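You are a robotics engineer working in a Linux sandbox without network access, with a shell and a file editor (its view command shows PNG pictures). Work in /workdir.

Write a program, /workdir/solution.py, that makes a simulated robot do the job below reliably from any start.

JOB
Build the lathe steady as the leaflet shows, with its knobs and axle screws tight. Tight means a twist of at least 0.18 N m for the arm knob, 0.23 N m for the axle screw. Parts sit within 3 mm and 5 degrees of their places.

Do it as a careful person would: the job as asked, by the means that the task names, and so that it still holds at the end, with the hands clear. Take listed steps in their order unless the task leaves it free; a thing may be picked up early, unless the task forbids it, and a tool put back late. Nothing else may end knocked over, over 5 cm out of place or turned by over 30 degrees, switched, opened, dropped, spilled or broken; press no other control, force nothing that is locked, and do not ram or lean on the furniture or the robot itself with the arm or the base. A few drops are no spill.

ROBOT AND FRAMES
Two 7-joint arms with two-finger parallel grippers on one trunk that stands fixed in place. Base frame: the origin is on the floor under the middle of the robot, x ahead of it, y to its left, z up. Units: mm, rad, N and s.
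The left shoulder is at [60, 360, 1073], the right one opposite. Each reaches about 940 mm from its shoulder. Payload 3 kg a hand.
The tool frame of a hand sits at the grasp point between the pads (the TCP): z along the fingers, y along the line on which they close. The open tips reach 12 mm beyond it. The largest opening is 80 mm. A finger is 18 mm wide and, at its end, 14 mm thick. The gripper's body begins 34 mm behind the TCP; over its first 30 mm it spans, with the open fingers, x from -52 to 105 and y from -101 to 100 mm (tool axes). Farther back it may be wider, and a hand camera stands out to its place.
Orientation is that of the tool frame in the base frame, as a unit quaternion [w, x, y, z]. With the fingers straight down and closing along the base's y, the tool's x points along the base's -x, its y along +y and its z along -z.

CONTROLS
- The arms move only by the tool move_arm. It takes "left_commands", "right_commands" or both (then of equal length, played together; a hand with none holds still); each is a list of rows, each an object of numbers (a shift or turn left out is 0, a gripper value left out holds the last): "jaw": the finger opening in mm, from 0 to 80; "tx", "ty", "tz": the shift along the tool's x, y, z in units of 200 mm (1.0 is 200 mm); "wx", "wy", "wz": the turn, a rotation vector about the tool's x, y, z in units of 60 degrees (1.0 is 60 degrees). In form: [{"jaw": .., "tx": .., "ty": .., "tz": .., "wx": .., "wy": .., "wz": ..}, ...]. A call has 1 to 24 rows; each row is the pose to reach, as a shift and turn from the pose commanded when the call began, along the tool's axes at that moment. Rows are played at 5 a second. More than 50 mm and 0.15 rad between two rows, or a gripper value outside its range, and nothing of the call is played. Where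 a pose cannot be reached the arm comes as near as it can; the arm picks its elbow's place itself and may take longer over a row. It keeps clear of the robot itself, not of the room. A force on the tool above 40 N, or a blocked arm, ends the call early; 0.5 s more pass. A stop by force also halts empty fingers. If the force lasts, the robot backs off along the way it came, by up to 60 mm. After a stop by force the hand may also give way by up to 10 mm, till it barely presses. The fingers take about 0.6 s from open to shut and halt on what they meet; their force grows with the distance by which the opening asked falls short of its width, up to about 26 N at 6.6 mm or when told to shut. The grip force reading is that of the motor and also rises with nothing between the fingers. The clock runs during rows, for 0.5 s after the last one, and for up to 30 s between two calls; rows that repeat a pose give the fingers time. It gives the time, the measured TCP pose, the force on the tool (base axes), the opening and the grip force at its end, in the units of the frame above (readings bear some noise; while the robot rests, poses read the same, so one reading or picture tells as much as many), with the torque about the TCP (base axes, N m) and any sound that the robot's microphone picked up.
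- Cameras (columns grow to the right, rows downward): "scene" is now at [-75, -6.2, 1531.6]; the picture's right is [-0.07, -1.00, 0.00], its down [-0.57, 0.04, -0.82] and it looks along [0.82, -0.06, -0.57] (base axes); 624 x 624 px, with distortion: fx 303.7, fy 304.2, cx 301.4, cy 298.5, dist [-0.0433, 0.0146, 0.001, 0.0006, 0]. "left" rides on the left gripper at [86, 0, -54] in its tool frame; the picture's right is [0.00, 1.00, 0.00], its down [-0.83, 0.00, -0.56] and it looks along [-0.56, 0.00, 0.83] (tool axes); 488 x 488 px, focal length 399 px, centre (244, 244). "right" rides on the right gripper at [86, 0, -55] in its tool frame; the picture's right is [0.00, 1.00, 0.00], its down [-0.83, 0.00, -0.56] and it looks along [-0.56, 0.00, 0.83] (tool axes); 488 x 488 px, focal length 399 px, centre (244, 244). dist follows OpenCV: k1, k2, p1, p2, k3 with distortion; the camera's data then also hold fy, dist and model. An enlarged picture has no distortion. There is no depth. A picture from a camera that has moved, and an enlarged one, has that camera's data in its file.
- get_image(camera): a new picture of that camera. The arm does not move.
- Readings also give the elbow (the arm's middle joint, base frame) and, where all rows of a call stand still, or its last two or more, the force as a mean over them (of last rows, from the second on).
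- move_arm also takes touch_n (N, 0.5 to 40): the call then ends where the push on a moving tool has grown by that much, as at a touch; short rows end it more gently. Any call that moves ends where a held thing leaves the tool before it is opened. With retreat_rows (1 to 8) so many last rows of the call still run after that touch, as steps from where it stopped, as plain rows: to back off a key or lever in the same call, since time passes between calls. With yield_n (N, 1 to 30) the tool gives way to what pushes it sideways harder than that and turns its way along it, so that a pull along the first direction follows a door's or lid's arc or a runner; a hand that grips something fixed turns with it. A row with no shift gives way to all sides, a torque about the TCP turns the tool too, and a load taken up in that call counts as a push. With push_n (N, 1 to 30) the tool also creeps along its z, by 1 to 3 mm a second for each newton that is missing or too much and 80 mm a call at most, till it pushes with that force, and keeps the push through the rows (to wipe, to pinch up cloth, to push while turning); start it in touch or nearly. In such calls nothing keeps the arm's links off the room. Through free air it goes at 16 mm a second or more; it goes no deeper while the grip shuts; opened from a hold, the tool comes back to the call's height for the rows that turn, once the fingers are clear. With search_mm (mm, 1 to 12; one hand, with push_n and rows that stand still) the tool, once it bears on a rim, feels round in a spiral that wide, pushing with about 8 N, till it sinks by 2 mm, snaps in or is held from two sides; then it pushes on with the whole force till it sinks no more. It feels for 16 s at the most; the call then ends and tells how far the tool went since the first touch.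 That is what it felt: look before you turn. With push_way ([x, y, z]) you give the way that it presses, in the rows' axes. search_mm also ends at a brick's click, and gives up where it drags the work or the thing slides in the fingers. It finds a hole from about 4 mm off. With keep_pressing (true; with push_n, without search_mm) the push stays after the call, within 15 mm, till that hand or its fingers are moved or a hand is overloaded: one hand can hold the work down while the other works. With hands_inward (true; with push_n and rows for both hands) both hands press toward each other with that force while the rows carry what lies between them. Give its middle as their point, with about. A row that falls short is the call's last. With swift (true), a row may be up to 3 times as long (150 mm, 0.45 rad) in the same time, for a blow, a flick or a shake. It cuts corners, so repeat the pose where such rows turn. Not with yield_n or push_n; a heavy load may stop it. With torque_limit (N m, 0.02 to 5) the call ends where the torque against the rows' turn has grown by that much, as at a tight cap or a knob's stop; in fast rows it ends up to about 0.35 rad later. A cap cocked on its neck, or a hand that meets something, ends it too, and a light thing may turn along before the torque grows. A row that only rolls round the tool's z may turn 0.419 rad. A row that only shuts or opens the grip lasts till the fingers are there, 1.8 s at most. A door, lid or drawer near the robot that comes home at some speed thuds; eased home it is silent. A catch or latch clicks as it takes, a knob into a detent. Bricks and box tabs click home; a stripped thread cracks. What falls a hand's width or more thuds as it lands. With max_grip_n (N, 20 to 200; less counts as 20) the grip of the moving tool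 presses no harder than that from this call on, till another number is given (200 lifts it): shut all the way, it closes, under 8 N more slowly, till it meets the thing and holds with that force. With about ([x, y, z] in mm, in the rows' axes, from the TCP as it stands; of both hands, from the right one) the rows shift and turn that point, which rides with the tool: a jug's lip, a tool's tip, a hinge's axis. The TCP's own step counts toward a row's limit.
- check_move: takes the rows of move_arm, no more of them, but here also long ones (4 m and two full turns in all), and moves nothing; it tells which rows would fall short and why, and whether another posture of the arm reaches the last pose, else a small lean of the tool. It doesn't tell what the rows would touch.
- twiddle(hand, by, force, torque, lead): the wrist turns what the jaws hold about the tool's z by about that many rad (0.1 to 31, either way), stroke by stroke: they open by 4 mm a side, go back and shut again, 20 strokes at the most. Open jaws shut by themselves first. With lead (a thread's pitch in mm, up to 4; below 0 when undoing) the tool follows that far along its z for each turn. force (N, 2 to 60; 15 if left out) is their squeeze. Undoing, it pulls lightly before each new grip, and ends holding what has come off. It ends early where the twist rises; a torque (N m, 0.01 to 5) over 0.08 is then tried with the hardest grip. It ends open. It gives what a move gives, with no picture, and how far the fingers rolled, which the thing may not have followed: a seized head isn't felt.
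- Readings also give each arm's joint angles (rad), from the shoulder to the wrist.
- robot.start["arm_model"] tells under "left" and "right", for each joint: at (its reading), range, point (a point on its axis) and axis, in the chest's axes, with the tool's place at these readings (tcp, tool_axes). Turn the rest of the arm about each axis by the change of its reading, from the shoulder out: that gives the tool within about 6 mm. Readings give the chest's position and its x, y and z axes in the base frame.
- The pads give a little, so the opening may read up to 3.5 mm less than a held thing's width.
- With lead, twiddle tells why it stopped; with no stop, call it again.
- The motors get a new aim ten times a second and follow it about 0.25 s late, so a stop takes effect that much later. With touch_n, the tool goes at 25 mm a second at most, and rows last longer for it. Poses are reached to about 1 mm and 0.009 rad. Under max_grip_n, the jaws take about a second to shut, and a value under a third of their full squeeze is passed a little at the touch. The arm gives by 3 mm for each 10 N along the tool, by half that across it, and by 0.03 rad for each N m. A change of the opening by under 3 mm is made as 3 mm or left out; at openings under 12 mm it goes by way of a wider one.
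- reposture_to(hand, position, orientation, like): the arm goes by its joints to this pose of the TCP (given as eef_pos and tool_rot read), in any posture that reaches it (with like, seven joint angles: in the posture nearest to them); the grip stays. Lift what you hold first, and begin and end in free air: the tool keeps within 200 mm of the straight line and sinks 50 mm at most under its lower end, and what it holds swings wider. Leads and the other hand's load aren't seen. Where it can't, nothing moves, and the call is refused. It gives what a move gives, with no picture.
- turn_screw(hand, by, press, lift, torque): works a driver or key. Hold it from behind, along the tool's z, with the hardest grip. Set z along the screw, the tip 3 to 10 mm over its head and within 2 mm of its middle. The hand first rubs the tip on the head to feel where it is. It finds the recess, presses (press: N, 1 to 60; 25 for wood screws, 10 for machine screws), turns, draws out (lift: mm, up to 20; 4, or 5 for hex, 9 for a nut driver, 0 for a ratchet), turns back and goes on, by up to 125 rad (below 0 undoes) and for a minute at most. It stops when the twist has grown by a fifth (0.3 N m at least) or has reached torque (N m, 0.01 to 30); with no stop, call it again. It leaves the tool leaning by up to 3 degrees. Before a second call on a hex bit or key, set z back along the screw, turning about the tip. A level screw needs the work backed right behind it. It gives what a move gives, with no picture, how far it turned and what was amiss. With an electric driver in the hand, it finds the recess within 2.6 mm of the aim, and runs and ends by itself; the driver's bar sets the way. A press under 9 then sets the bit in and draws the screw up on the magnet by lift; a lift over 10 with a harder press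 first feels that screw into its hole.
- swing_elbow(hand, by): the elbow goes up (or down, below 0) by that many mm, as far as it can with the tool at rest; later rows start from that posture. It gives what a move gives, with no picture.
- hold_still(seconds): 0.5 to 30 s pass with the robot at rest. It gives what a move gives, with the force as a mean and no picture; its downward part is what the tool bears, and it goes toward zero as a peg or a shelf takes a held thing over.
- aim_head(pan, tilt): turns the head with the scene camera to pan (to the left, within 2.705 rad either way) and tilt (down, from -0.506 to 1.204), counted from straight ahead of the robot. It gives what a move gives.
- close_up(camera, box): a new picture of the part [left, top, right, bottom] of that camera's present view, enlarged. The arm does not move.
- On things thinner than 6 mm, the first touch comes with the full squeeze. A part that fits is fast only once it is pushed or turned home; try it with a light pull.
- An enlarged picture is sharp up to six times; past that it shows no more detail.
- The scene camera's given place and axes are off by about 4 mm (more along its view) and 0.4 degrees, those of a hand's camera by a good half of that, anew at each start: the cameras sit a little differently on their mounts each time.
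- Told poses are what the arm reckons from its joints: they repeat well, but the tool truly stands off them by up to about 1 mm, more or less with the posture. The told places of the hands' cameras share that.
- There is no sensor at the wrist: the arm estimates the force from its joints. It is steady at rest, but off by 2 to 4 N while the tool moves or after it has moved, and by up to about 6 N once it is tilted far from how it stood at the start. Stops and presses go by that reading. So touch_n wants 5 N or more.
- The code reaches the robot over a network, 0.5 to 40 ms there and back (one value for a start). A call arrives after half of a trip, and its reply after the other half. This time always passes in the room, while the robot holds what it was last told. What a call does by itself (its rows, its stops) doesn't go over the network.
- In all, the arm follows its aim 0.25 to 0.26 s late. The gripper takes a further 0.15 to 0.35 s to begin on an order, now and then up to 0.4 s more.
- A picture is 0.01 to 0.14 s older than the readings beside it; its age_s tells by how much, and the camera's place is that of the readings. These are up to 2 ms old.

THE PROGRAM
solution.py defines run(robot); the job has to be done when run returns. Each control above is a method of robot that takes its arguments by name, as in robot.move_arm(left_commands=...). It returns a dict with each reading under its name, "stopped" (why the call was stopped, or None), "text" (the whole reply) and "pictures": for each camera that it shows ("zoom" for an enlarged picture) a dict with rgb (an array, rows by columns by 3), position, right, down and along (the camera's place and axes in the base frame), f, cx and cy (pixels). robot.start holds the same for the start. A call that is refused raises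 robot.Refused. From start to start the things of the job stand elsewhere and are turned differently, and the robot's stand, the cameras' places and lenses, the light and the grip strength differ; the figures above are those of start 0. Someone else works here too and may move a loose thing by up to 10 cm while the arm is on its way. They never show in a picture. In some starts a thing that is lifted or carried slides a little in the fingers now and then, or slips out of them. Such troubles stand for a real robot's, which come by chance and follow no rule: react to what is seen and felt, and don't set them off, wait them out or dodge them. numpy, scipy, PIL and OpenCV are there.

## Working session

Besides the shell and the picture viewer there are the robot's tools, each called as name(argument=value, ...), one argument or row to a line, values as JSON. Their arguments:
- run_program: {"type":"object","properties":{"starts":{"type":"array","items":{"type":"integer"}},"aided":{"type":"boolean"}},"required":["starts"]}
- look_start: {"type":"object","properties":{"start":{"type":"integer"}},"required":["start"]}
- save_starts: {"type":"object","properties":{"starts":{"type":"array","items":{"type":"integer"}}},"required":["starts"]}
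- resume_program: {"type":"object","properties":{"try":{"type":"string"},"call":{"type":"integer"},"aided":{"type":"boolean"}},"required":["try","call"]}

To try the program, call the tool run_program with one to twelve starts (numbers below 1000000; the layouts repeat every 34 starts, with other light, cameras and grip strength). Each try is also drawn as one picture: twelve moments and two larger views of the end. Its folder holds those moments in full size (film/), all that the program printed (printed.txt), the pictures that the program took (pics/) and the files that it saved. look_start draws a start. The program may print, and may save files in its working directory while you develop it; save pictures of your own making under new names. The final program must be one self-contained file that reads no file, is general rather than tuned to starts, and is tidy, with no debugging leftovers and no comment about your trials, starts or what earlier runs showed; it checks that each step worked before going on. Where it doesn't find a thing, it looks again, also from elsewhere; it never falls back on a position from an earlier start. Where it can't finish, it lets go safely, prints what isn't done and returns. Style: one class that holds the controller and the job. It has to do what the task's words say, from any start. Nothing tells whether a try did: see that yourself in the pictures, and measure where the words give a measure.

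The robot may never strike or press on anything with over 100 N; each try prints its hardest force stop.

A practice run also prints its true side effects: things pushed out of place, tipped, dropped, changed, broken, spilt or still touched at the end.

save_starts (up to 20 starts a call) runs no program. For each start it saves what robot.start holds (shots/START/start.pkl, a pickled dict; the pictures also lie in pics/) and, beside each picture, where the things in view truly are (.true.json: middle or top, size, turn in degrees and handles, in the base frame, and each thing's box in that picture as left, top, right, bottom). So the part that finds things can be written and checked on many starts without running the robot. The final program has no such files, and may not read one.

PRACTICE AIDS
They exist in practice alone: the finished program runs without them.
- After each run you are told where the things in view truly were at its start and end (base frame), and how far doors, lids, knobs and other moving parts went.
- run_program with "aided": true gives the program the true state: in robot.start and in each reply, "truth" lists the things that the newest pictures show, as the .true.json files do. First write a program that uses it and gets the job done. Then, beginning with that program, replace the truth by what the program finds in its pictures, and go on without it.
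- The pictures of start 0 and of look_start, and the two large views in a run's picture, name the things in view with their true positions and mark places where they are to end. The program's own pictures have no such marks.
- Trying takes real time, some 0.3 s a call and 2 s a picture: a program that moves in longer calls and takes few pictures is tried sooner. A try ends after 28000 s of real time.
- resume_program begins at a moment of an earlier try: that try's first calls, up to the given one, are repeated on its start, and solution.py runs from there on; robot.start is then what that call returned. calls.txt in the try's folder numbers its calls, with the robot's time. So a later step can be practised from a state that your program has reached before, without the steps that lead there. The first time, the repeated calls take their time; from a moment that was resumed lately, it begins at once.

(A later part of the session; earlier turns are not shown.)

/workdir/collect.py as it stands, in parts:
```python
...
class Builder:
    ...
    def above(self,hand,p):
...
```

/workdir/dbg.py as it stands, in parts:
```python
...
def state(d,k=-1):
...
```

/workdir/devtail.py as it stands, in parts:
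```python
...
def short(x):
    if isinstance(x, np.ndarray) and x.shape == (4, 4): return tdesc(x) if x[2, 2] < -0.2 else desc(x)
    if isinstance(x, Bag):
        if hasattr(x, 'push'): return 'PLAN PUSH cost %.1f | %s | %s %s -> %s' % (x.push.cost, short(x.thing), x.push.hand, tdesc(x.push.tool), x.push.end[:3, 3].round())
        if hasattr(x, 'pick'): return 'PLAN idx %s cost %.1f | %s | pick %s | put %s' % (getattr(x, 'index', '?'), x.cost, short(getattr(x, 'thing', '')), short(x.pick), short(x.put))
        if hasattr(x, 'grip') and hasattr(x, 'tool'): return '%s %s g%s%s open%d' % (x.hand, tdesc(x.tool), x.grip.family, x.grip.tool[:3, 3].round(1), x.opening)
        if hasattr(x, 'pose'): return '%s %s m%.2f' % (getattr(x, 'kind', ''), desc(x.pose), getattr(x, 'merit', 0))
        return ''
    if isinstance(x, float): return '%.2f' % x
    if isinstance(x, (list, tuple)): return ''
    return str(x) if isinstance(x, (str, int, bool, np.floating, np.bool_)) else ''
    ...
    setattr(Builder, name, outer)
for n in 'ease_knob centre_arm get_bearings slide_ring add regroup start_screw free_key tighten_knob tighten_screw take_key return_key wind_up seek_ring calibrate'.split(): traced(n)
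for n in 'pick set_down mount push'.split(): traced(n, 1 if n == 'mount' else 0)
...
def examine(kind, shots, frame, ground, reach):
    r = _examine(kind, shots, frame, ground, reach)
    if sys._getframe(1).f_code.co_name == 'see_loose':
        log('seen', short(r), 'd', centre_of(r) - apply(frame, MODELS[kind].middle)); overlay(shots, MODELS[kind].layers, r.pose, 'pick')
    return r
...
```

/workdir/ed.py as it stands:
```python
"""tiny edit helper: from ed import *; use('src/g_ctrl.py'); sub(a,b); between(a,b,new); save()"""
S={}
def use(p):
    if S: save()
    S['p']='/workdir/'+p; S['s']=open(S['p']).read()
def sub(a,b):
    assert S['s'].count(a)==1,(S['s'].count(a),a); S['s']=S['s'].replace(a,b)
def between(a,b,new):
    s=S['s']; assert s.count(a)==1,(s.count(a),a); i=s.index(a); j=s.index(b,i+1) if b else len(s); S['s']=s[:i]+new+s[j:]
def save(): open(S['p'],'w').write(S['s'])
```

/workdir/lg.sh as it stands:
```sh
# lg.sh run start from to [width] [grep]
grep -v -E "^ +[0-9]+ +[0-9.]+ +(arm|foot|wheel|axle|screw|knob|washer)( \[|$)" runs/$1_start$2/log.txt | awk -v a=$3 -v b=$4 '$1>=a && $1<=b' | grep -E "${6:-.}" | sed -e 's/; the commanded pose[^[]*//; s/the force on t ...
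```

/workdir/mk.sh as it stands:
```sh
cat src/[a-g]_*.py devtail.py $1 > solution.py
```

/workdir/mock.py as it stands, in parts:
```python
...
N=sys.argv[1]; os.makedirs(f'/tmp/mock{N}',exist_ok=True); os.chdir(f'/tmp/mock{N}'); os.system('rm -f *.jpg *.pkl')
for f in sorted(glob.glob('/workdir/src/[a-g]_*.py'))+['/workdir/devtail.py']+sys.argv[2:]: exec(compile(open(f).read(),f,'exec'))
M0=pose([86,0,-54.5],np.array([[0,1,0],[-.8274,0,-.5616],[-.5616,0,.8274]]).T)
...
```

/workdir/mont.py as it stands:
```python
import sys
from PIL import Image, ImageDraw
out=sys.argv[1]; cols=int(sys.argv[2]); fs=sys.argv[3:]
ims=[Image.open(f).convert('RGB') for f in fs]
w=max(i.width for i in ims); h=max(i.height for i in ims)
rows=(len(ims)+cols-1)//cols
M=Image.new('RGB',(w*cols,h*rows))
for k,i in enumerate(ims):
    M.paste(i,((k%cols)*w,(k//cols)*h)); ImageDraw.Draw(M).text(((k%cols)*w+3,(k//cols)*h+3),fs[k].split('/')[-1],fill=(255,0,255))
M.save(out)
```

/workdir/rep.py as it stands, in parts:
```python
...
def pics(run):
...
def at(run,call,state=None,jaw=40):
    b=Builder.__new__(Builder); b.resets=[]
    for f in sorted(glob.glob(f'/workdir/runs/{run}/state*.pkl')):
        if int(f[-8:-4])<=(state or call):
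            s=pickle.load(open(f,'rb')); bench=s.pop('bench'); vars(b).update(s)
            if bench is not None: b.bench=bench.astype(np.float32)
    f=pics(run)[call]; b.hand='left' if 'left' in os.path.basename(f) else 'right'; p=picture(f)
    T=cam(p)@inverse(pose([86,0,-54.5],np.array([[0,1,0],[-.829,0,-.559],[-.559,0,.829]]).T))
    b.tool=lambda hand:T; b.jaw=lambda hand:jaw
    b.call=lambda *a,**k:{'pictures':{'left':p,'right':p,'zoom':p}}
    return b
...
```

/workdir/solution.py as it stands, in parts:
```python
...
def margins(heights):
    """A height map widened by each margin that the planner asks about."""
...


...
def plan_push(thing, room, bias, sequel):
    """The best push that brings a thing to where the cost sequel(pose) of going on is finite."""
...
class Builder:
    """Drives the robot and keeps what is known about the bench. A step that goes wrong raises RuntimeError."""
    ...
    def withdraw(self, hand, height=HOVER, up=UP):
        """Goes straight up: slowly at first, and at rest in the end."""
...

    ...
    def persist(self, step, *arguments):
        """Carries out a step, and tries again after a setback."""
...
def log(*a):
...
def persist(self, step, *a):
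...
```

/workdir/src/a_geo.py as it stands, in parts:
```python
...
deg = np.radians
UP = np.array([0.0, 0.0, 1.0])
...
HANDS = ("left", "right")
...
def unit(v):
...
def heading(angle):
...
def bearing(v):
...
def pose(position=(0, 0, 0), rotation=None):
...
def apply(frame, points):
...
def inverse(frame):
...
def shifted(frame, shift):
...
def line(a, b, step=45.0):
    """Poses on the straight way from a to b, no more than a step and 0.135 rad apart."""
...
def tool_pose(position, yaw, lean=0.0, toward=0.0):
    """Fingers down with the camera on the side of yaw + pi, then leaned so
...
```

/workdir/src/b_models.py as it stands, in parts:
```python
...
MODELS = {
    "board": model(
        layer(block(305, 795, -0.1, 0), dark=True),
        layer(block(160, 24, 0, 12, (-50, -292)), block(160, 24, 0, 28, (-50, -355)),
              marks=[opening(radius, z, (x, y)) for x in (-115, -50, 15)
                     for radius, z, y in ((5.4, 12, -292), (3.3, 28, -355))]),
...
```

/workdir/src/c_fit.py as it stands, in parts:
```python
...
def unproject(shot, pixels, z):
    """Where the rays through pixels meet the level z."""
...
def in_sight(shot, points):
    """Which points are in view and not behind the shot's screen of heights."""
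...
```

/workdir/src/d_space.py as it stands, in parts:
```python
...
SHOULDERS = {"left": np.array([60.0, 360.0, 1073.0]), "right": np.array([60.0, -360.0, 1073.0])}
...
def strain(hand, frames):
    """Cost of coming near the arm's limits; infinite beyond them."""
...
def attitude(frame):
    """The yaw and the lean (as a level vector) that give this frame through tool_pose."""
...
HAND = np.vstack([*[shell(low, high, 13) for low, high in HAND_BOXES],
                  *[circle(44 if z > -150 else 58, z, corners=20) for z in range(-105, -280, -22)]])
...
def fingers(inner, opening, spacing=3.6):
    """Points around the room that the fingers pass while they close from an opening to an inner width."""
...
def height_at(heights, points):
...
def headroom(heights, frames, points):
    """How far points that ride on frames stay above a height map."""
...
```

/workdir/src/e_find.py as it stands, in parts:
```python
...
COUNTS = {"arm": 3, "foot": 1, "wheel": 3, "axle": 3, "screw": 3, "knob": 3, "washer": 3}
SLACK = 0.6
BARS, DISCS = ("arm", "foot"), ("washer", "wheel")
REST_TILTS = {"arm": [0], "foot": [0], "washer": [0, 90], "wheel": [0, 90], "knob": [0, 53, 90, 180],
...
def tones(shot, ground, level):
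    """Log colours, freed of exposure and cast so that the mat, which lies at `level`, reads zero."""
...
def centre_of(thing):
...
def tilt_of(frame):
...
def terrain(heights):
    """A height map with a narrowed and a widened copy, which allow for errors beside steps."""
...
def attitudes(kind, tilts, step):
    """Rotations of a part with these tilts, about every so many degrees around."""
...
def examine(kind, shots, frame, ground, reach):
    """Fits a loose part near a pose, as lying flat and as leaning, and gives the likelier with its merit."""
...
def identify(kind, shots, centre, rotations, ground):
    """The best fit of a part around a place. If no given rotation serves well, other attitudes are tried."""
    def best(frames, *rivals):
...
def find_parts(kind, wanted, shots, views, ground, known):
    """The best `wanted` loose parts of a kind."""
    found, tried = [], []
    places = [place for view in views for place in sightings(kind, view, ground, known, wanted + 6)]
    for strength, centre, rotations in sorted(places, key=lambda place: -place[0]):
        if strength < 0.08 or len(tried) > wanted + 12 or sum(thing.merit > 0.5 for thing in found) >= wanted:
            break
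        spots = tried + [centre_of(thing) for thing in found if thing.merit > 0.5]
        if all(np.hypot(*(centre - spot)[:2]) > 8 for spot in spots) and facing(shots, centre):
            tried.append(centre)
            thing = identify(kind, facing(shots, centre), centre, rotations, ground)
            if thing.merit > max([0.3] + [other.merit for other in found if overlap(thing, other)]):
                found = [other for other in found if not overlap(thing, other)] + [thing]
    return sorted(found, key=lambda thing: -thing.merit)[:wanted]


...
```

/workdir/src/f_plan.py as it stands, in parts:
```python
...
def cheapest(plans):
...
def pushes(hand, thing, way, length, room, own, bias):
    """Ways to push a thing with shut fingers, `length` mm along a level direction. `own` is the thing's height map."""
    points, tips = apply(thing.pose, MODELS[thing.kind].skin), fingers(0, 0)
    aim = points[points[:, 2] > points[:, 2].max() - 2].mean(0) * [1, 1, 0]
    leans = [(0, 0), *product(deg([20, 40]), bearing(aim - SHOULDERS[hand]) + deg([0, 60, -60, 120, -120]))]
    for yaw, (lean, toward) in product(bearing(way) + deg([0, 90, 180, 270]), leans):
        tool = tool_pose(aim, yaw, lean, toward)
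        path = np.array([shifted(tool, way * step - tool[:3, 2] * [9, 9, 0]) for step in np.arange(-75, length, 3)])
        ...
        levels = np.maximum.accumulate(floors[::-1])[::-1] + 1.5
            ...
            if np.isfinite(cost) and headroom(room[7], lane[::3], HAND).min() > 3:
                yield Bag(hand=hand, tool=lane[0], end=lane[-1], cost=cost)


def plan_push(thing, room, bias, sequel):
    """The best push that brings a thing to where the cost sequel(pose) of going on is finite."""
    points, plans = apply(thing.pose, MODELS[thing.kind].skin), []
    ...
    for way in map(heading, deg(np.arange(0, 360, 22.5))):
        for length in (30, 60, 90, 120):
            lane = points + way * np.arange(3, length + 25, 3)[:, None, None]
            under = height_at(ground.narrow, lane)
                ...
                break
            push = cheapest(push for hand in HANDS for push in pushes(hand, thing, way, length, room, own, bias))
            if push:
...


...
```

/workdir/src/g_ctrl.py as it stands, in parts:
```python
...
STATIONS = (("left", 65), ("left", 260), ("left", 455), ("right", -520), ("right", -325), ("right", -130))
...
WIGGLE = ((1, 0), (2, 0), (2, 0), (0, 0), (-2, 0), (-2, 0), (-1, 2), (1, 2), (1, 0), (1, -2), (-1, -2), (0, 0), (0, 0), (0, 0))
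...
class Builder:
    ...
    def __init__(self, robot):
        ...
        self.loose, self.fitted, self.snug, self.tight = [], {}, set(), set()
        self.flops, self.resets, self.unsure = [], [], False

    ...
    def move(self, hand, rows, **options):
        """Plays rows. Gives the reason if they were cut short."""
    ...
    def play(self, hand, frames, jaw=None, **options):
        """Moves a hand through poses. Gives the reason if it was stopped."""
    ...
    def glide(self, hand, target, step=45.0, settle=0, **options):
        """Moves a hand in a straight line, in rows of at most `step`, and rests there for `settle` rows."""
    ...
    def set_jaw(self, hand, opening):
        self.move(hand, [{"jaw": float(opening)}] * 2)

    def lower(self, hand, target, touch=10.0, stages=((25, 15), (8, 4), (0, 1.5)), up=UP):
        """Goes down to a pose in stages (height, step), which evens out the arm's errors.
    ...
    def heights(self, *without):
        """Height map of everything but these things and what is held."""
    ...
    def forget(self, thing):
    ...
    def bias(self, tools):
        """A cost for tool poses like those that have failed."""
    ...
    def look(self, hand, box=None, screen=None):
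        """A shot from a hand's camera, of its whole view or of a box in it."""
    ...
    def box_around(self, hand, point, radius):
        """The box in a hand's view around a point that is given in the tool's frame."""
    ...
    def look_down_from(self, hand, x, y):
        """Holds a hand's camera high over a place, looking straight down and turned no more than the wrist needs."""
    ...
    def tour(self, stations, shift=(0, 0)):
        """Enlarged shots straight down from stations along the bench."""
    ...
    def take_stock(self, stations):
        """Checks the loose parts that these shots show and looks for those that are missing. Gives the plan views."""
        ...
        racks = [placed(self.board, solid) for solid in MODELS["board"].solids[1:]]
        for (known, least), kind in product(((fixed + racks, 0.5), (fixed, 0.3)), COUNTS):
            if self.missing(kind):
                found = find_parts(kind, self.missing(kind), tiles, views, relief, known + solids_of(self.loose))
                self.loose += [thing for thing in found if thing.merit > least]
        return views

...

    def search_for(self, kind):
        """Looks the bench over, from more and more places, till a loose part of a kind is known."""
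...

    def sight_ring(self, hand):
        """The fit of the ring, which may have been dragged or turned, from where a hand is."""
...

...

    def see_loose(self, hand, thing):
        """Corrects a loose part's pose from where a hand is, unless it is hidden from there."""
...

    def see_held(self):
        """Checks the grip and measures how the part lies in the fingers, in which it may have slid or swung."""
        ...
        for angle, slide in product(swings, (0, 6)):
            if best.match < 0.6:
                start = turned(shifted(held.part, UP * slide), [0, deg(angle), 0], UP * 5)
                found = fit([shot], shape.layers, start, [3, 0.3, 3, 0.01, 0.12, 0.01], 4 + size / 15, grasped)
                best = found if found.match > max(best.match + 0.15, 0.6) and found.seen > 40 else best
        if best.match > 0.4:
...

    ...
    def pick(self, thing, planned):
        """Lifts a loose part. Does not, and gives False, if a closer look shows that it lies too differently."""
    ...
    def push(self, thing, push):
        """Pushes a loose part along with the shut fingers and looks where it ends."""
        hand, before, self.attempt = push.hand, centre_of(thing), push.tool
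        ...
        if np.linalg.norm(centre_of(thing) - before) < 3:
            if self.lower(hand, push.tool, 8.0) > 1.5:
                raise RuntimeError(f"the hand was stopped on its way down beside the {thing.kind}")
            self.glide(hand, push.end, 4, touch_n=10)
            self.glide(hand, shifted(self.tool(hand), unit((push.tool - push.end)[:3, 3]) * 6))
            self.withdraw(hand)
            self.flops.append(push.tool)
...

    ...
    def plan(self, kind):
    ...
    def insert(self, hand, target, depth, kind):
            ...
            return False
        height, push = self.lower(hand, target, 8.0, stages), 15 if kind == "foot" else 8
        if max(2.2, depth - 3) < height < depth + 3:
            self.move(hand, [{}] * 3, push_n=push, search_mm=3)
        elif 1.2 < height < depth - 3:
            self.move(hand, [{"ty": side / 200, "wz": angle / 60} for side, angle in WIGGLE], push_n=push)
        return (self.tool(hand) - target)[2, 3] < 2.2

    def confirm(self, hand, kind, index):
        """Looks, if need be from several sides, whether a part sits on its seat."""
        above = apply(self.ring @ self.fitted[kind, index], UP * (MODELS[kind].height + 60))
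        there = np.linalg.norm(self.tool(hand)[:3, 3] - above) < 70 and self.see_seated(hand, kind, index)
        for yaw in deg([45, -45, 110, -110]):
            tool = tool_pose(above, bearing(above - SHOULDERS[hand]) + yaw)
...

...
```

View /workdir/pics/m.png

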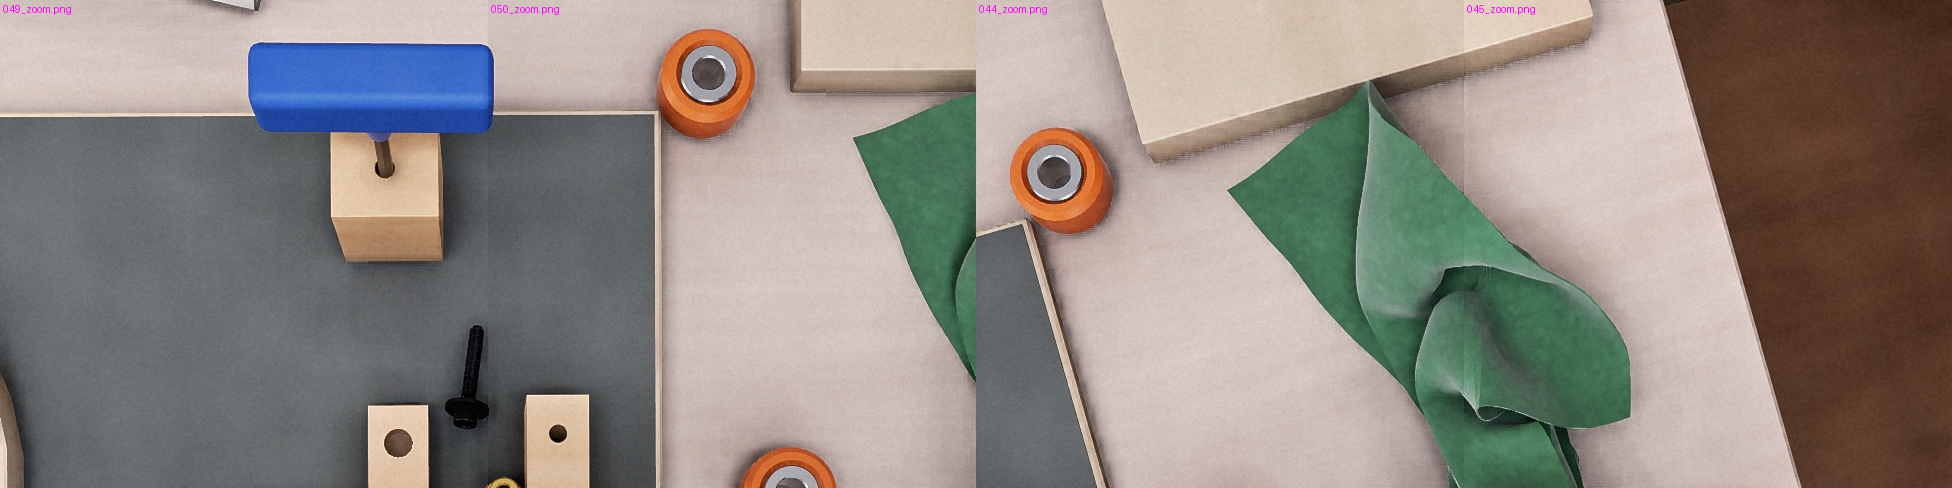

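```bash
cd /workdir && ./lg.sh 027 17 112 124 220; echo ...; ./lg.sh 027 17 212 262 200 | grep -v "fit s\|TRUE"
```

```text
 113 218.8 fit see_held d [-0.4 0.04 -1.46] r [-0. -0.1 -0.1] match 0.95/319 of 
 114 218.8 fit sight_ring d [-0.36 -0.11 0.08] r [0.6] match 0.86/422 of 
 114 218.8 fit seat_in d [ 0.09 -0.06 0. ] r [-0. 0. -0.] match 0.94/230
 117 228.3 * {'touch_n': 8.0} [ 636.4 -126.4 785.8] yaw177 lean0>-91 F [0.3, 2.9, -1.5] Tz -0.03 w 27.3 row 22: TOUCH
 117 228.3 lower left off [0.15 0.03 3.89] rot 0.2 F [0.3, 2.9, -1.5] str 671
 118 231.6 * {'push_n': 8} [ 636.9 -126.4 783.1] yaw177 lean0>-1 F [-2.1, 6.8, 7.4] Tz -0.01 w 27.4 None 
 118 231.6 <insert True 
 119 233.1 * {} [ 636.4 -126.1 783. ] yaw177 lean0>43 F [0.2, 2.6, -0.8] Tz -0.28 w 42.8 row 1: the force on the tool passed its limit at 40 N (the readings are from after the 
 120 233.6 * {} [ 636.6 -125.9 786.9] yaw178 lean0>44 F [-0.9, 2.8, -1.5] Tz -0.12 w 37.4 row 1: the held thing left the tool
 120 233.6 !! mount RuntimeError('the hand was caught as it drew back')
 120 233.6 >regroup
...
 217 412.1 * {'touch_n': 8.0} [ 770.5 -223. 805.2] yaw26 lean0>22 F [-0.4, -0.2, 2.1] Tz 0.14 w 25.3 row 6: TOUCH
 217 412.1 lower right off [-0.32 0.37 15.75] rot 0.3 F [-0.4, -0.2, 2.1] str 638
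 218 415.2 * {'push_n': 8, 'search_mm': 3} [ 770. -223.1 791.7] yaw26 lean0>13 F [-0.1, 0.2, 3.4] Tz 0.21 w 25.3 row 3: it sank and bears again, or is held from two sides['the right tool went since th
 218 415.2 <insert False 
 225 424.4 * {'touch_n': 8.0} [ 770.6 -223.2 799. ] yaw26 lean1>31 F [-0.6, -0.6, 2.5] Tz 0.28 w 25.1 row 8: TOUCH
 225 424.4 lower right off [-0.76 -0.13 10.37] rot 0.4 F [-0.6, -0.6, 2.5] str 638
 226 427.7 * {'push_n': 8} [ 770.9 -223.2 798.5] yaw26 lean0>13 F [-3.3, -1.6, 7.0] Tz 0.2 w 25.1 None 
 226 427.7 <insert False 
 233 436.9 * {'touch_n': 8.0} [ 770.9 -223.2 798.6] yaw26 lean0>13 F [-1.5, -0.6, 2.5] Tz 0.09 w 25.1 row 8: TOUCH
 233 436.9 lower right off [-0.26 -0.22 12.09] rot 0.2 F [-1.5, -0.6, 2.5] str 638
 234 440.2 * {'push_n': 8} [ 771.4 -223.3 798.4] yaw27 lean1>26 F [-2.8, 0.0, 8.8] Tz 0.11 w 25.2 None 
 234 440.2 <insert False 
 235 442.3 !! mount RuntimeError('the washer would not go on its seat')
 235 442.3 >regroup
 241 452.1 lower right off [-0.07 -0.24 1.07] rot 0.4 F [1.0, -0.4, 3.9] str 668
```

```bash
cd /workdir && for s in 18 17 1; do echo "== $s"; grep -E "^ *[0-9]+ +[0-9.]+ +>(add|centre|ease|tighten|start_s|take_key|return|slide|regroup)|insert False|pick False" runs/027_start$s/log.txt | awk '{printf "%s:%s %s%s | ", $1,int($2),$3,$4}' ; echo; done; grep -h "turn_screw" runs/027_start1[78]/log.txt | cut -c1-330
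```

```text
== 18
49:64 >addfoot | 49:64 >slide_ring[719.3 | 61:119 >slide_ring[719.3 | 73:141 >regroup | 98:168 >addfoot | 116:208 >addarm | 124:222 >regroup | 129:235 >regroup | 153:259 >addarm | 172:306 >addarm | 188:334 >addarm | 222:396 >addwasher | 238:420 >addwasher | 255:448 >addwasher | 257:461 <pickFalse | 304:558 >addknob | 322:588 >tighten_knob0 | 379:713 >addknob | 397:745 >tighten_knob1 | 450:866 >addknob | 481:916 >tighten_knob2 | 540:1045 >addaxle | 559:1077 >addaxle | 578:1115 >addaxle | 594:1141 >addwheel | 610:1171 >addwheel | 626:1199 >addwheel | 645:1235 >addscrew | 667:1275 >start_screw0 | 712:1357 >addscrew | 743:1410 >start_screw1 | 788:1498 >addscrew | 836:1577 >start_screw2 | 882:1663 >tighten_screw0 | 882:1663 >take_key | 898:1710 >tighten_screw1 | 916:1809 >tighten_screw2 | 925:1843 >return_key | 
== 17
49:65 >addfoot | 65:126 >slide_ring[ | 76:148 >slide_ring[ | 104:201 >addarm | 120:233 >regroup | 138:263 >addarm | 171:329 >addarm | 204:392 >addwasher | 218:415 <insertFalse | 226:427 <insertFalse | 234:440 <insertFalse | 235:442 >regroup | 263:481 >addwasher | 279:509 >addwasher | 295:534 >addwasher | 311:563 >addknob | 314:571 >regroup | 338:595 >addknob | 357:634 >tighten_knob2 | 410:747 >addknob | 443:805 >tighten_knob0 | 500:930 >addknob | 533:991 >tighten_knob1 | 586:1115 >addaxle | 604:1143 >addaxle | 622:1168 >addaxle | 638:1192 >addwheel | 654:1215 >addwheel | 670:1241 >addwheel | 704:1294 >addscrew | 721:1324 >start_screw0 | 766:1407 >addscrew | 800:1464 >start_screw1 | 845:1546 >addscrew | 847:1552 <pickFalse | 877:1601 >start_screw2 | 922:1684 >tighten_screw0 | 922:1684 >take_key | 956:1873 >tighten_screw1 | 965:1946 >tighten_screw2 | 974:1979 >return_key | 
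== 1
49:65 >addfoot | 49:65 >slide_ring[719. | 61:120 >slide_ring[719. | 87:165 >addarm | 103:196 >addarm | 121:232 >addarm | 153:289 >addwasher | 171:315 >addwasher | 188:344 >addwasher | 218:391 >addknob | 237:421 >tighten_knob0 | 300:556 >addknob | 303:566 <pickFalse | 334:615 >tighten_knob1 | 406:775 >addknob | 437:828 >tighten_knob2 | 492:960 >addaxle | 512:994 >addaxle | 547:1047 >addaxle | 584:1107 >addwheel | 600:1134 >addwheel | 616:1158 >addwheel | 616:1158 >regroup | 632:1187 >addwheel | 632:1187 >regroup | 648:1220 >addwheel | 648:1220 >regroup | 664:1254 >addwheel | 664:1254 >regroup | 680:1288 >addwheel | 680:1288 >regroup | 696:1322 >addwheel | 
 935 1768.5  * turn_screw {'by': 60.0, 'press': 10.0, 'lift': 5.0, 'torque': 0.33} [ 746.6 -167.6  909.6] yaw31 lean1>175 F [-0.9, -1.4, 1.8] Tz 0.15 w 19.8 the bit has found no recess ['turned: 0.0']
 944 1843.5  * turn_screw {'by': 60.0, 'press': 10.0, 'lift': 5.0, 'torque': 0.33} [ 751.  -169.8  909.6] yaw30 lean1>150 F [-2.1, -0.6, 1.8] Tz 0.21 w 19.8 the bit has found no recess ['turned: 0.0']
 953 1867.1  * turn_screw {'by': 60.0, 'press': 10.0, 'lift': 5.0, 'torque': 0.33} [ 749.1 -170.7  909.4] yaw9 lean0>131 F [0.2, -1.0, 2.2] Tz 0.07 w 19.8 the twist has grown ['turned: 0.332']
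 962 1940.7  * turn_screw {'by': 60.0, 'press': 10.0, 'lift': 5.0, 'torque': 0.33} [752.5 -98.6 911.6] yaw33 lean2>74 F [-1.0, 0.3, 2.8] Tz -0.01 w 19.8 the twist has grown ['turned: 0.349']
 971 1972.9  * turn_screw {'by': 60.0, 'press': 10.0, 'lift': 5.0, 'torque': 0.33} [ 683.4 -129.6  909.2] yaw-13 lean3>-19 F [0.6, 0.2, 1.7] Tz 0.13 w 19.8 the twist has grown ['turned: 1.1']
 895 1704.5  * turn_screw {'by': 60.0, 'press': 10.0, 'lift': 5.0, 'torque': 0.33} [736.6 -96.8 909.4] yaw2 lean1>147 F [2.1, -0.7, 0.8] Tz 0.07 w 19.8 the twist has grown ['turned: 0.349']
 904 1780.3  * turn_screw {'by': 60.0, 'press': 10.0, 'lift': 5.0, 'torque': 0.33} [745.  -25.  909.3] yaw58 lean0>63 F [0.1, 1.2, 0.5] Tz 0.06 w 19.8 the bit has found no recess ['turned: 0.0']
 913 1803.1  * turn_screw {'by': 60.0, 'press': 10.0, 'lift': 5.0, 'torque': 0.33} [744.7 -24.  909.4] yaw27 lean0>72 F [0.9, 1.0, 1.4] Tz 0.07 w 19.8 the twist has grown ['turned: 0.087']
 922 1837.5  * turn_screw {'by': 60.0, 'press': 10.0, 'lift': 5.0, 'torque': 0.33} [677.6 -53.  909.4] yaw-2 lean0>-1 F [-0.3, 0.4, 0.5] Tz 0.13 w 19.8 the twist has grown ['turned: 0.349']
```

```bash
cd /workdir && ./lg.sh 027 17 204 236 200 | grep -E "PLAN|seen|shut|held|lower"; ls runs/027_start17/f02[123]*held*; python3 mont.py pics/m.png 4 $(ls runs/027_start17/f02[123]*held*); ./lg.sh 027 17 715 770 170 | grep -v "shut\|TRUE"; ./lg.sh 026 1 76 82 200
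```

```text
 204 392.7 <plan PLAN idx 0 cost 3.3 | washer [635.3 117. 748.4] tilt0.0>100 yaw-58.7 m0.98 | pick right [635.3 117. 761.9] yaw61 lean0>-79 g(0, 0)[ 0. 0. 13.5] open42 | put right [ 770.9 -222.8 792.3
 206 396.1 seen washer [635.8 118.2 748.4] tilt0.0>-127 yaw-57.5 m0.99 d [0.42 1.21 0.01]
 209 401.2 lower right off [ 0.13 -0.84 -0.23] rot 0.2 F [-0.9, -0.7, 2.9] str 668
 210 402.5 shut 25.3
 213 407.4 fit see_held d [-0.47 0.04 -2.86] r [-0. 0.4 -0. ] match 0.90/119 of 
 217 412.1 lower right off [-0.32 0.37 15.75] rot 0.3 F [-0.4, -0.2, 2.1] str 638
 218 415.2 * {'push_n': 8, 'search_mm': 3} [ 770. -223.1 791.7] yaw26 lean0>13 F [-0.1, 0.2, 3.4] Tz 0.21 w 25.3 row 3: it sank and bears again, or is held from two sides['the right tool went since th
 221 418.5 fit see_held d [-0.19 -0.01 -0.85] r [-0. 0.2 -0. ] match 0.68/121 of 
 225 424.4 lower right off [-0.76 -0.13 10.37] rot 0.4 F [-0.6, -0.6, 2.5] str 638
 229 431.0 fit see_held d [-0.09 -0.05 -2.15] r [-0. 0.1 -0. ] match 0.64/121 of 
 233 436.9 lower right off [-0.26 -0.22 12.09] rot 0.2 F [-1.5, -0.6, 2.5] str 638
runs/027_start17/f0213_see_held.jpg
runs/027_start17/f0221_see_held.jpg
runs/027_start17/f0229_see_held.jpg
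runs/027_start17/f0238_see_held.jpg
 715 1315.2 fit sight_ring d [-0.21 -0.75 -0.03] r [0.2] match 0.89/843 of 
 715 1315.2 fit seat_in d [-0.14 0.03 -0. ] r [ 0. -0. -0.] match 0.85/15
 718 1321.0 lower right off [-0.54 0.28 -0.88] rot 0.4 F [0.7, -0.3, 3.2] str 584
 718 1321.0 <insert True 
 721 1324.5 fit sight_ring d [-0.02 -0.13 -0. ] r [0.1] match 0.91/897 of 
 721 1324.5 fit seat_in d [ 0.03 -0.16 0. ] r [-0. 0. -0.] match 0.83/154
 721 1324.5 fit see_seated d [ 0.44 0.62 -2.15] r [-2.9] match 0.99/48 of 
 721 1324.5 >start_screw 0
 723 1330.9 fit sight_ring d [0.1 0.51 0.01] r [-0.1] match 0.85/1051 of 
 723 1330.9 fit seat_in d [-0.01 -0.17 0. ] r [-0. -0. 0.] match 0.70/243
 723 1330.9 fit see_seated d [0.21 0.43 1.92] r [1.8] match 0.65/64 of 
 726 1336.9 lower right off [ 0.25 -0.06 -0.04] rot 0.1 F [-1.2, -0.4, 2.3] str 620
 728 1340.3 * {'push_n': 5} [ 740.6 -168.2 822. ] yaw-85 lean0>-69 F [0.0, 0.1, 4.8] Tz 0.23 w 8.5 None 
 758 1393.7 * {'torque_limit': 0.26} [ 740.4 -169. 818.5] yaw25 lean0>136 F [-0.5, -1.4, 1.4] Tz 0.18 w 9.0 row 7: the torque grew by the amount asked
 763 1404.0 * {'torque_limit': 0.26} [ 740. -168.5 819.7] yaw-29 lean0>11 F [-1.8, 1.6, 2.9] Tz 0.11 w 8.0 row 12: the torque grew by the amount asked
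 766 1407.4 fit sight_ring d [-0.14 -0.28 -0.01] r [-0.3] match 0.90/832 of 
 766 1407.4 fit seat_in d [0.19 0.11 0. ] r [-0. 0. 0.] match 0.80/230
 766 1407.4 fit see_seated d [ 0.37 0.05 -0.58] r [0.1] match 0.70/62 of 
 766 1407.4 >add screw
 766 1407.4 <plan PLAN idx None cost 8.8 | screw [ 794.3 -455.8 751. ] tilt80.0>0 yaw68.3 m0.89 | pick right [ 812.4 -456. 763.7] yaw0 lean0>0 g(81, 0)[-9.4 0. 20. ] open
 769 1413.9 seen screw [ 795.9 -455.4 751. ] tilt80.0>0 yaw65.0 m0.76 d [1.53 0.37 0. ]
 78 154.2 * {'touch_n': 8.0} [ 755.6 -165.4 787.2] yaw89 lean0>53 F [-0.3, -0.9, 0.8] Tz 0.11 w 27.4 row 21: TOUCH
 78 154.2 lower right off [0.03 0.54 4.34] rot 0.1 F [-0.3, -0.9, 0.8] str 639
 79 157.5 * {'push_n': 8} [ 755.9 -164.9 783.2] yaw89 lean0>-45 F [-1.5, -1.2, 7.1] Tz 0.1 w 27.4 None 
 79 157.5 <insert True 
 80 159.3 * {} [ 756.1 -164.7 783.7] yaw89 lean0>-18 F [0.0, -1.8, 3.3] Tz 0.14 w 39.7 row 1: the force on the tool passed its limit at 40 N (the readings are from after the 
 82 161.4 fit sight_ring d [0.42 0.06 0.01] r [-0.1] match 0.73/626 of 72 72 73 73 38
 82 161.4 fit seat_in d [0.01 0.33 0. ] r [-0. 0. -0.] match 0.70/470
 82 161.4 fit see_seated d [-0.01 0.65 0.07] r [-0.1] match 0.95/294 of 94 74 66
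 82 161.4 >add washer
 82 161.4 <plan PLAN idx 0 cost 3.3 | washer [601.9 87.3 748.6] tilt0.0>144 yaw-4.3 m0.94 | pick right [601.9 87.3 762.1] yaw55 lean0>-35 g(0, 0)[ 0. 0. 13.5] open42 | put right [ 755.8 -166.5 792.1] 
```

View /workdir/pics/m.png

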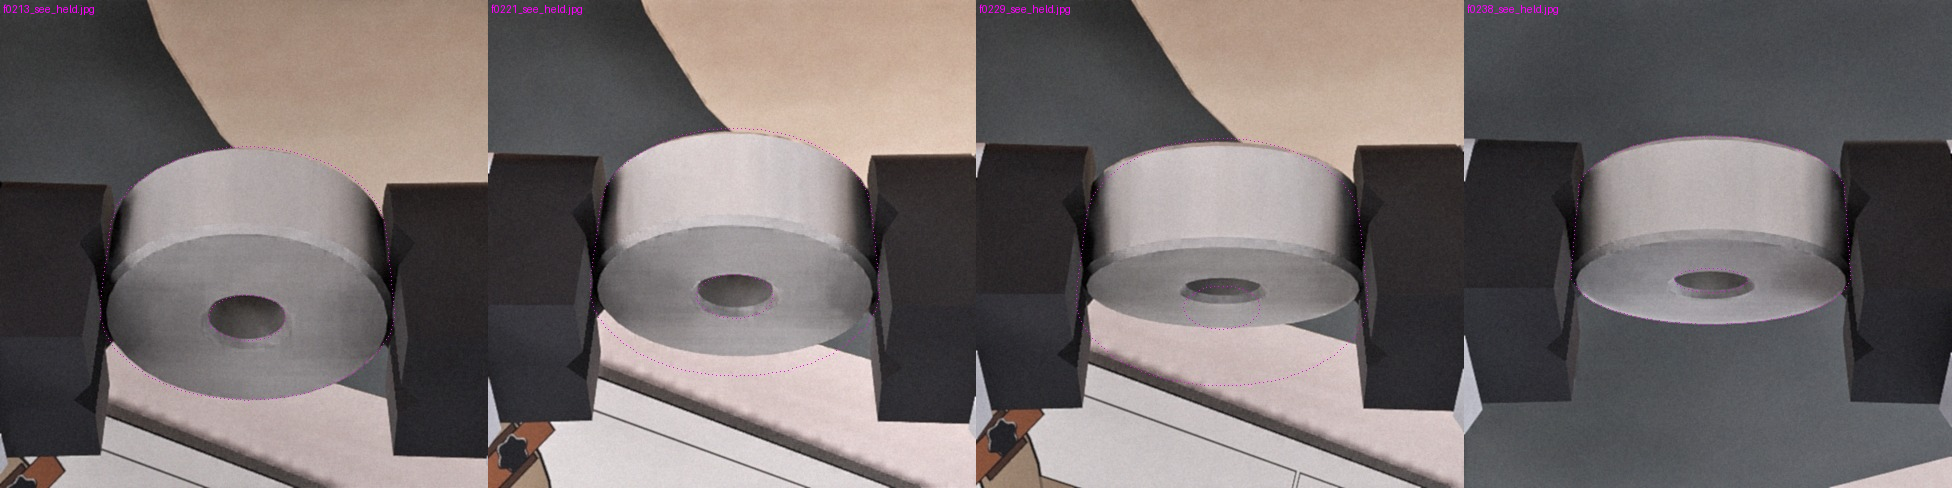

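```bash
cd /workdir && cat > /tmp/e.py <<'E'
from ed import *
use('src/f_plan.py')
sub('''                yield Bag(hand=hand, tool=lane[0], end=lane[-1], cost=cost)

''','''                yield Bag(hand=hand, tool=lane[0], end=lane[-1], cost=cost, on_top=False)


def drags(hand, thing, way, length, room, own, bias):
    """Ways to draw a thing along under the shut fingertips, which press on its middle or as near to that as they reach."""
    centre, tips = centre_of(thing), fingers(0, 0)
    outward = bearing(centre - SHOULDERS[hand])
    for short, lean, yaw in product((0, 4, 8, 12, 15), deg([0, 25, 38, 47]), deg([0, 180, 90, 270])):
        tool = tool_pose(centre - heading(outward) * short, outward + yaw, lean, outward)
        points = apply(tool, tips)
        edge = points[points[:, 2] < points[:, 2].min() + 1].mean(0)
        top = height_at(own, tool[:3, 3] - heading(outward) * 4)
        lane = np.array([shifted(tool, np.r_[tool[:2, 3], top - 4] - edge + way * step) for step in np.linspace(0, length, 8)])
        cost = 5 + 3 * strain(hand, lane).max() + short / 3 + lean + np.max(bias(lane[:1]))
        if np.isfinite(cost) and headroom(room[2], lane, tips).min() > 0 and headroom(room[7], lane, HAND).min() > 0:
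            yield Bag(hand=hand, tool=lane[0], end=lane[-1], cost=cost, on_top=True)

''')
sub('''    """The best push that brings a thing to where the cost sequel(pose) of going on is finite."""''',
    '''    """The best push or drag that brings a thing to where the cost sequel(pose) of going on is finite."""''')
sub('''        for length in (30, 60, 90, 120):
            lane = points + way * np.arange(3, length + 25, 3)[:, None, None]''','''        for length in (18, 30, 60, 90, 120):
            lane = points + way * np.arange(3, length * 1.2, 3)[:, None, None]''')
sub('''            push = cheapest(push for hand in HANDS for push in pushes(hand, thing, way, length, room, own, bias))''',
'''            push = cheapest(push for hand in HANDS for manner in (pushes, drags)
                            for push in manner(hand, thing, way, length, room, own, bias))''')
save()
use('src/g_ctrl.py')
sub('''            if self.lower(hand, push.tool, 8.0) > 1.5:
                raise RuntimeError(f"the hand was stopped on its way down beside the {thing.kind}")
            self.glide(hand, push.end, 4, touch_n=10)
            self.glide(hand, shifted(self.tool(hand), unit((push.tool - push.end)[:3, 3]) * 6))
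''','''            height = self.lower(hand, push.tool, 6.0, ((25, 15), (12, 4), (0, 1.5)))
            if height > (9 if push.on_top else 1.5):
                raise RuntimeError(f"the hand was stopped on its way down to the {thing.kind}")
            if push.on_top:
                self.play(hand, line(shifted(push.tool, UP * (height - 1.5)), shifted(push.end, UP * (height - 1.5)), 3))
            else:
                self.glide(hand, push.end, 4, touch_n=10)
                self.glide(hand, shifted(self.tool(hand), unit((push.tool - push.end)[:3, 3]) * 6))
''')
sub('''        """Pushes a loose part along with the shut fingers and looks where it ends."""''','''        """Pushes or drags a loose part along with the shut fingers and looks where it ends."""''')
# release
sub('''        self.move(hand, [{"jaw": float(opening)}] * 2)
''','''        for _ in range(2):
            if not self.move(hand, [{"jaw": float(opening)}] * 2):
                break
''')
between('''        height, push = self.lower(hand, target, 8.0, stages), 15 if kind == "foot" else 8''','''    def confirm(''','''        height, push = self.lower(hand, target, 8.0, stages), 15 if kind == "foot" else 8
        enough = depth - 7 if kind in DISCS else 2.2
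        if max(2.2, depth - 3) < height < depth + 3:
            self.move(hand, [{}] * 3, push_n=push, search_mm=3)
        elif 1.2 < height < depth - 3 and (height > enough or kind not in DISCS):
            self.move(hand, [{"ty": side / 200, "wz": angle / 60} for side, angle in WIGGLE], push_n=push)
        home = (self.tool(hand) - target)[2, 3] < enough
        if height > 1.2 and kind in (*BARS, *DISCS):  # the fingertips may bear on the seat, where they would catch as they open
            self.glide(hand, shifted(self.tool(hand), UP * 1.5))
        return home

''')
# held fit
sub('''            if best.match < 0.6:
                start''','''            if best.match < (0.8 if held.kind in DISCS else 0.6):
                start''')
sub('''found.match > max(best.match + 0.15, 0.6) and''','''found.match > max(best.match + 0.12, 0.6) and''')
# search
sub('''        self.flops, self.resets, self.unsure = [], [], False''','''        self.flops, self.phantoms, self.resets, self.unsure = [], [], [], False''')
sub('''                self.loose += [thing for thing in found if thing.merit > least]
''','''                self.loose += [thing for thing in found if thing.merit > least and not self.disproved(thing)]
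''')
between('''    def search_for(self, kind):''','''    def sight_ring(''','''    def disproved(self, thing):
        """Whether a doubtful find is one that a closer look has not borne out before."""
        return thing.merit < SURE and any(np.linalg.norm(centre_of(thing) - place) < 20 for place in self.phantoms)

    def search_for(self, kind):
        """Looks the bench over, from more and more places, till a loose part of a kind is known for sure."""
        for shift in SEARCH_SHIFTS:
            if not any(thing.kind == kind and thing.merit > SURE for thing in self.loose):
                self.take_stock(self.tour(STATIONS, shift))
        for thing in self.loose:
            thing.merit = max(thing.merit, SURE + 0.01 * (thing.kind == kind))
        if not any(thing.kind == kind for thing in self.loose):
            raise RuntimeError(f"no {kind} is in sight")

''')
save()
E
PYTHONPATH=. python3 /tmp/e.py; grep -n "def between" -A8 ed.py
```

```text
8:def between(a,b,new):
9-    s=S['s']; assert s.count(a)==1,(s.count(a),a); i=s.index(a); j=s.index(b,i+1) if b else len(s); S['s']=s[:i]+new+s[j:]
10-def save(): open(S['p'],'w').write(S['s'])
```

```bash
cd /workdir && cat > /tmp/e.py <<'E'
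from ed import *
use('src/g_ctrl.py')
between('''    def search_for(self, kind):''','''    def sight_ring(''','''    def inspect(self, thing):
        """Keeps a doubtful find only if it is seen again from straight above."""
        centre = centre_of(thing)
        hand = HANDS[int(centre[1] < 0)]
        self.look_down_from(hand, min(centre[0], 760), centre[1])
        seen = self.recognise(hand, thing, self.box_around(hand, apply(inverse(self.tool(hand)), centre), 100))
        if seen and seen.merit > 0.4:
            thing.pose, thing.merit = seen.pose, max(seen.merit, SURE)
        else:
            self.forget(thing)
            self.phantoms.append(centre)

    def search_for(self, kind):
        """Looks the bench over, from more and more places, till a loose part of a kind is known."""
        for shift in (None, (70, -40), (0, 0), (-70, 95)):
            if shift:
                self.take_stock(self.tour(STATIONS, shift))
            for thing in [thing for thing in self.loose if thing.kind == kind and thing.merit < SURE]:
                self.inspect(thing)
            if any(thing.kind == kind for thing in self.loose):
                return
        self.phantoms = []
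        raise RuntimeError(f"no {kind} is in sight")

''')
between('''    def see_loose(self, hand, thing):''','''    def see_held(''','''    def recognise(self, hand, thing, box=None):
        """The fit of a loose part from where a hand is, or None if its place is hidden from there."""
        kind, ground = thing.kind, self.ground()
        shot, relief = self.look(hand, box, self.heights(thing)), terrain(ground)
        if in_sight(shot, apply(thing.pose, MODELS[kind].skin)).mean() < 0.3:
            return None
        shot.tones = tones(shot, ground, self.board[2, 3])
        seen = examine(kind, [shot], thing.pose, relief, 5)
        if seen.merit < 0.6:
            rotations = attitudes(kind, [0] if kind in (*DISCS, "knob") else [], 20) + [thing.pose[:3, :3]]
            seen = max(seen, identify(kind, [shot], centre_of(thing), rotations, relief), key=lambda found: found.merit)
        return seen

    def see_loose(self, hand, thing):
        """Corrects a loose part's pose from where a hand is, unless it is hidden from there."""
        seen = self.recognise(hand, thing)
        if seen and seen.merit < (0.3 if thing.kind == "screw" else 0.4):
            self.forget(thing)
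            self.phantoms.append(centre_of(thing))
            raise RuntimeError(f"the {thing.kind} is not where it was")
        thing.pose = (seen or thing).pose

''')
sub('''((fixed + racks, 0.5), (fixed, 0.3))''','''((fixed + racks, SURE), (fixed, 0.3))''')
save()
use('src/e_find.py')
sub('''SLACK = 0.6
''','''SLACK, SURE = 0.6, 0.5
''')
sub('''sum(thing.merit > 0.5 for thing in found)''','''sum(thing.merit > SURE for thing in found)''')
sub('''for thing in found if thing.merit > 0.5]''','''for thing in found if thing.merit > SURE]''')
save()
use('devtail.py')
sub("""co_name == 'see_loose':""","""co_name == 'recognise':""")
sub("""seek_ring calibrate'""","""seek_ring calibrate inspect'""")
sub("""'PLAN PUSH cost %.1f""","""('TOP ' if x.push.on_top else '') + 'PLAN PUSH cost %.1f""")
save()
use('rep.py')
sub("b.resets=[]","b.resets=[]; b.phantoms=[]")
save()
E
PYTHONPATH=. python3 /tmp/e.py; cat > /tmp/k4.py <<'E'
exec(open('/workdir/rep.py').read())
import time
def tdesc(F):
    yaw, lean = attitude(F)
    return '%s yaw%d lean%d>%d' % (F[:3, 3].round(1), np.degrees(yaw), np.degrees(np.linalg.norm(lean)), np.degrees(bearing(lean)))
def show(b,kind):
    t=time.time()
    try:
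        p=b.plan(kind)
        print(('push',p.push.on_top,tdesc(p.push.tool),p.push.end[:3,3],p.push.cost) if hasattr(p,'push') else ('pick',p.index,tdesc(p.pick.tool)), time.time()-t)
    except RuntimeError as e: print(e,time.time()-t)
P=pics('027_start1')
b=at('027_start1',[c for c in P if c<=616][-1]); b.held=None
show(b,'wheel')
b=at('027_start11',426,jaw=40)
shot=b.look('left'); ground=b.ground(); shot.tones=tones(shot,ground,b.board[2,3])
c=unproject(shot,np.array([462.,238]),750); print(c)
t=identify('knob',[shot],c,attitudes('knob',[53,90],45),terrain(ground)); print(t.merit,centre_of(t),np.degrees(tilt_of(t.pose)))
b.loose=[x for x in b.loose if x.kind!='knob']+[t]; b.held=None
print(height_at(b.bench,centre_of(t)))
show(b,'knob')
for d in (4,8,12,20):
    t.pose=shifted(t.pose,[-4,0,0]); print(centre_of(t)); show(b,'knob')
E
python3 /tmp/k4.py
```

```text
('push', True, '[ 920.4 -467.3  770. ] yaw82 lean25>-7', array([ 837.3 , -501.71,  769.96]), np.float64(18.653193339134944)) 5.8099353313446045
[961.99 229.98 750.  ]
0.43141379952430725 [962.49 228.77 755.61] 89.99999993490894
740.5
no knob can be taken as it lies 5.131492614746094
[958.49 228.77 755.61]
no knob can be taken as it lies 5.186836004257202
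[954.49 228.77 755.61]
no knob can be taken as it lies 5.992803335189819
[950.49 228.77 755.61]
('pick', None, '[941.  231.2 766.3] yaw160 lean42>-8') 3.483764410018921
[946.49 228.77 755.61]
('pick', None, '[938.7 231.  764.5] yaw160 lean42>-8') 4.455629587173462
```

```bash
cd /workdir && ls tails; cat > tails/drag.py <<'E'

def build(self):
    global pushes
    self.persist(self.get_bearings)
    D = lambda t: min(np.hypot(*(centre_of(t) - s)[:2]) for s in SHOULDERS.values())
    real = pushes
    far = sorted([t for t in self.loose if t.kind in ('wheel', 'knob', 'washer')], key=D)[::-1][:2]
    extra = [min([t for t in self.loose if t.kind == k], key=D) for k in ('screw',)]
    for n, t0 in enumerate(far + extra):
        t = min([t for t in self.loose if t.kind == t0.kind], key=lambda t: np.linalg.norm(centre_of(t) - centre_of(t0)))
        pushes = (lambda *a: []) if n < 2 else real
        room = margins(self.heights(t)); c = centre_of(t)
        push = plan_push(t, room, self.bias, lambda f: (D(Bag(kind=t.kind, pose=f)) - D(t) + 45) ** 2 / 100)
        if not push: log('no push', short(t)); continue
        plan = Bag(thing=t, push=push, index=None); log(short(plan))
        try: self.shift(plan)
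        except RuntimeError as e: log(e); self.withdraw(push.hand); continue
        want = c + (push.end - push.tool)[:3, 3]
        u = min([x for x in self.loose if x.kind == t.kind], key=lambda x: np.linalg.norm(centre_of(x) - want))
        log('RESULT', t.kind, c, 'wanted', want, 'got', centre_of(u), 'tilt', np.degrees(tilt_of(u.pose)))
Builder.build = build
_play = Builder.play
def play(self, hand, frames, *a, **k):
    r = _play(self, hand, frames, *a, **k)
    if sys._getframe(1).f_code.co_name == 'push': log('dragged', tdesc(self.tool(hand)), self.state[hand + '_wrist_force']); self.look(hand)
    return r
Builder.play = play
E
./mk.sh tails/drag.py && python3 -c "import ast;ast.parse(open('solution.py').read())" && sed -n 1,200p mock.py | grep -n "solution\|src\|exec"
```

```text
key1.py
part1.py
4:for f in sorted(glob.glob('/workdir/src/[a-g]_*.py'))+['/workdir/devtail.py']+sys.argv[2:]: exec(compile(open(f).read(),f,'exec'))
```

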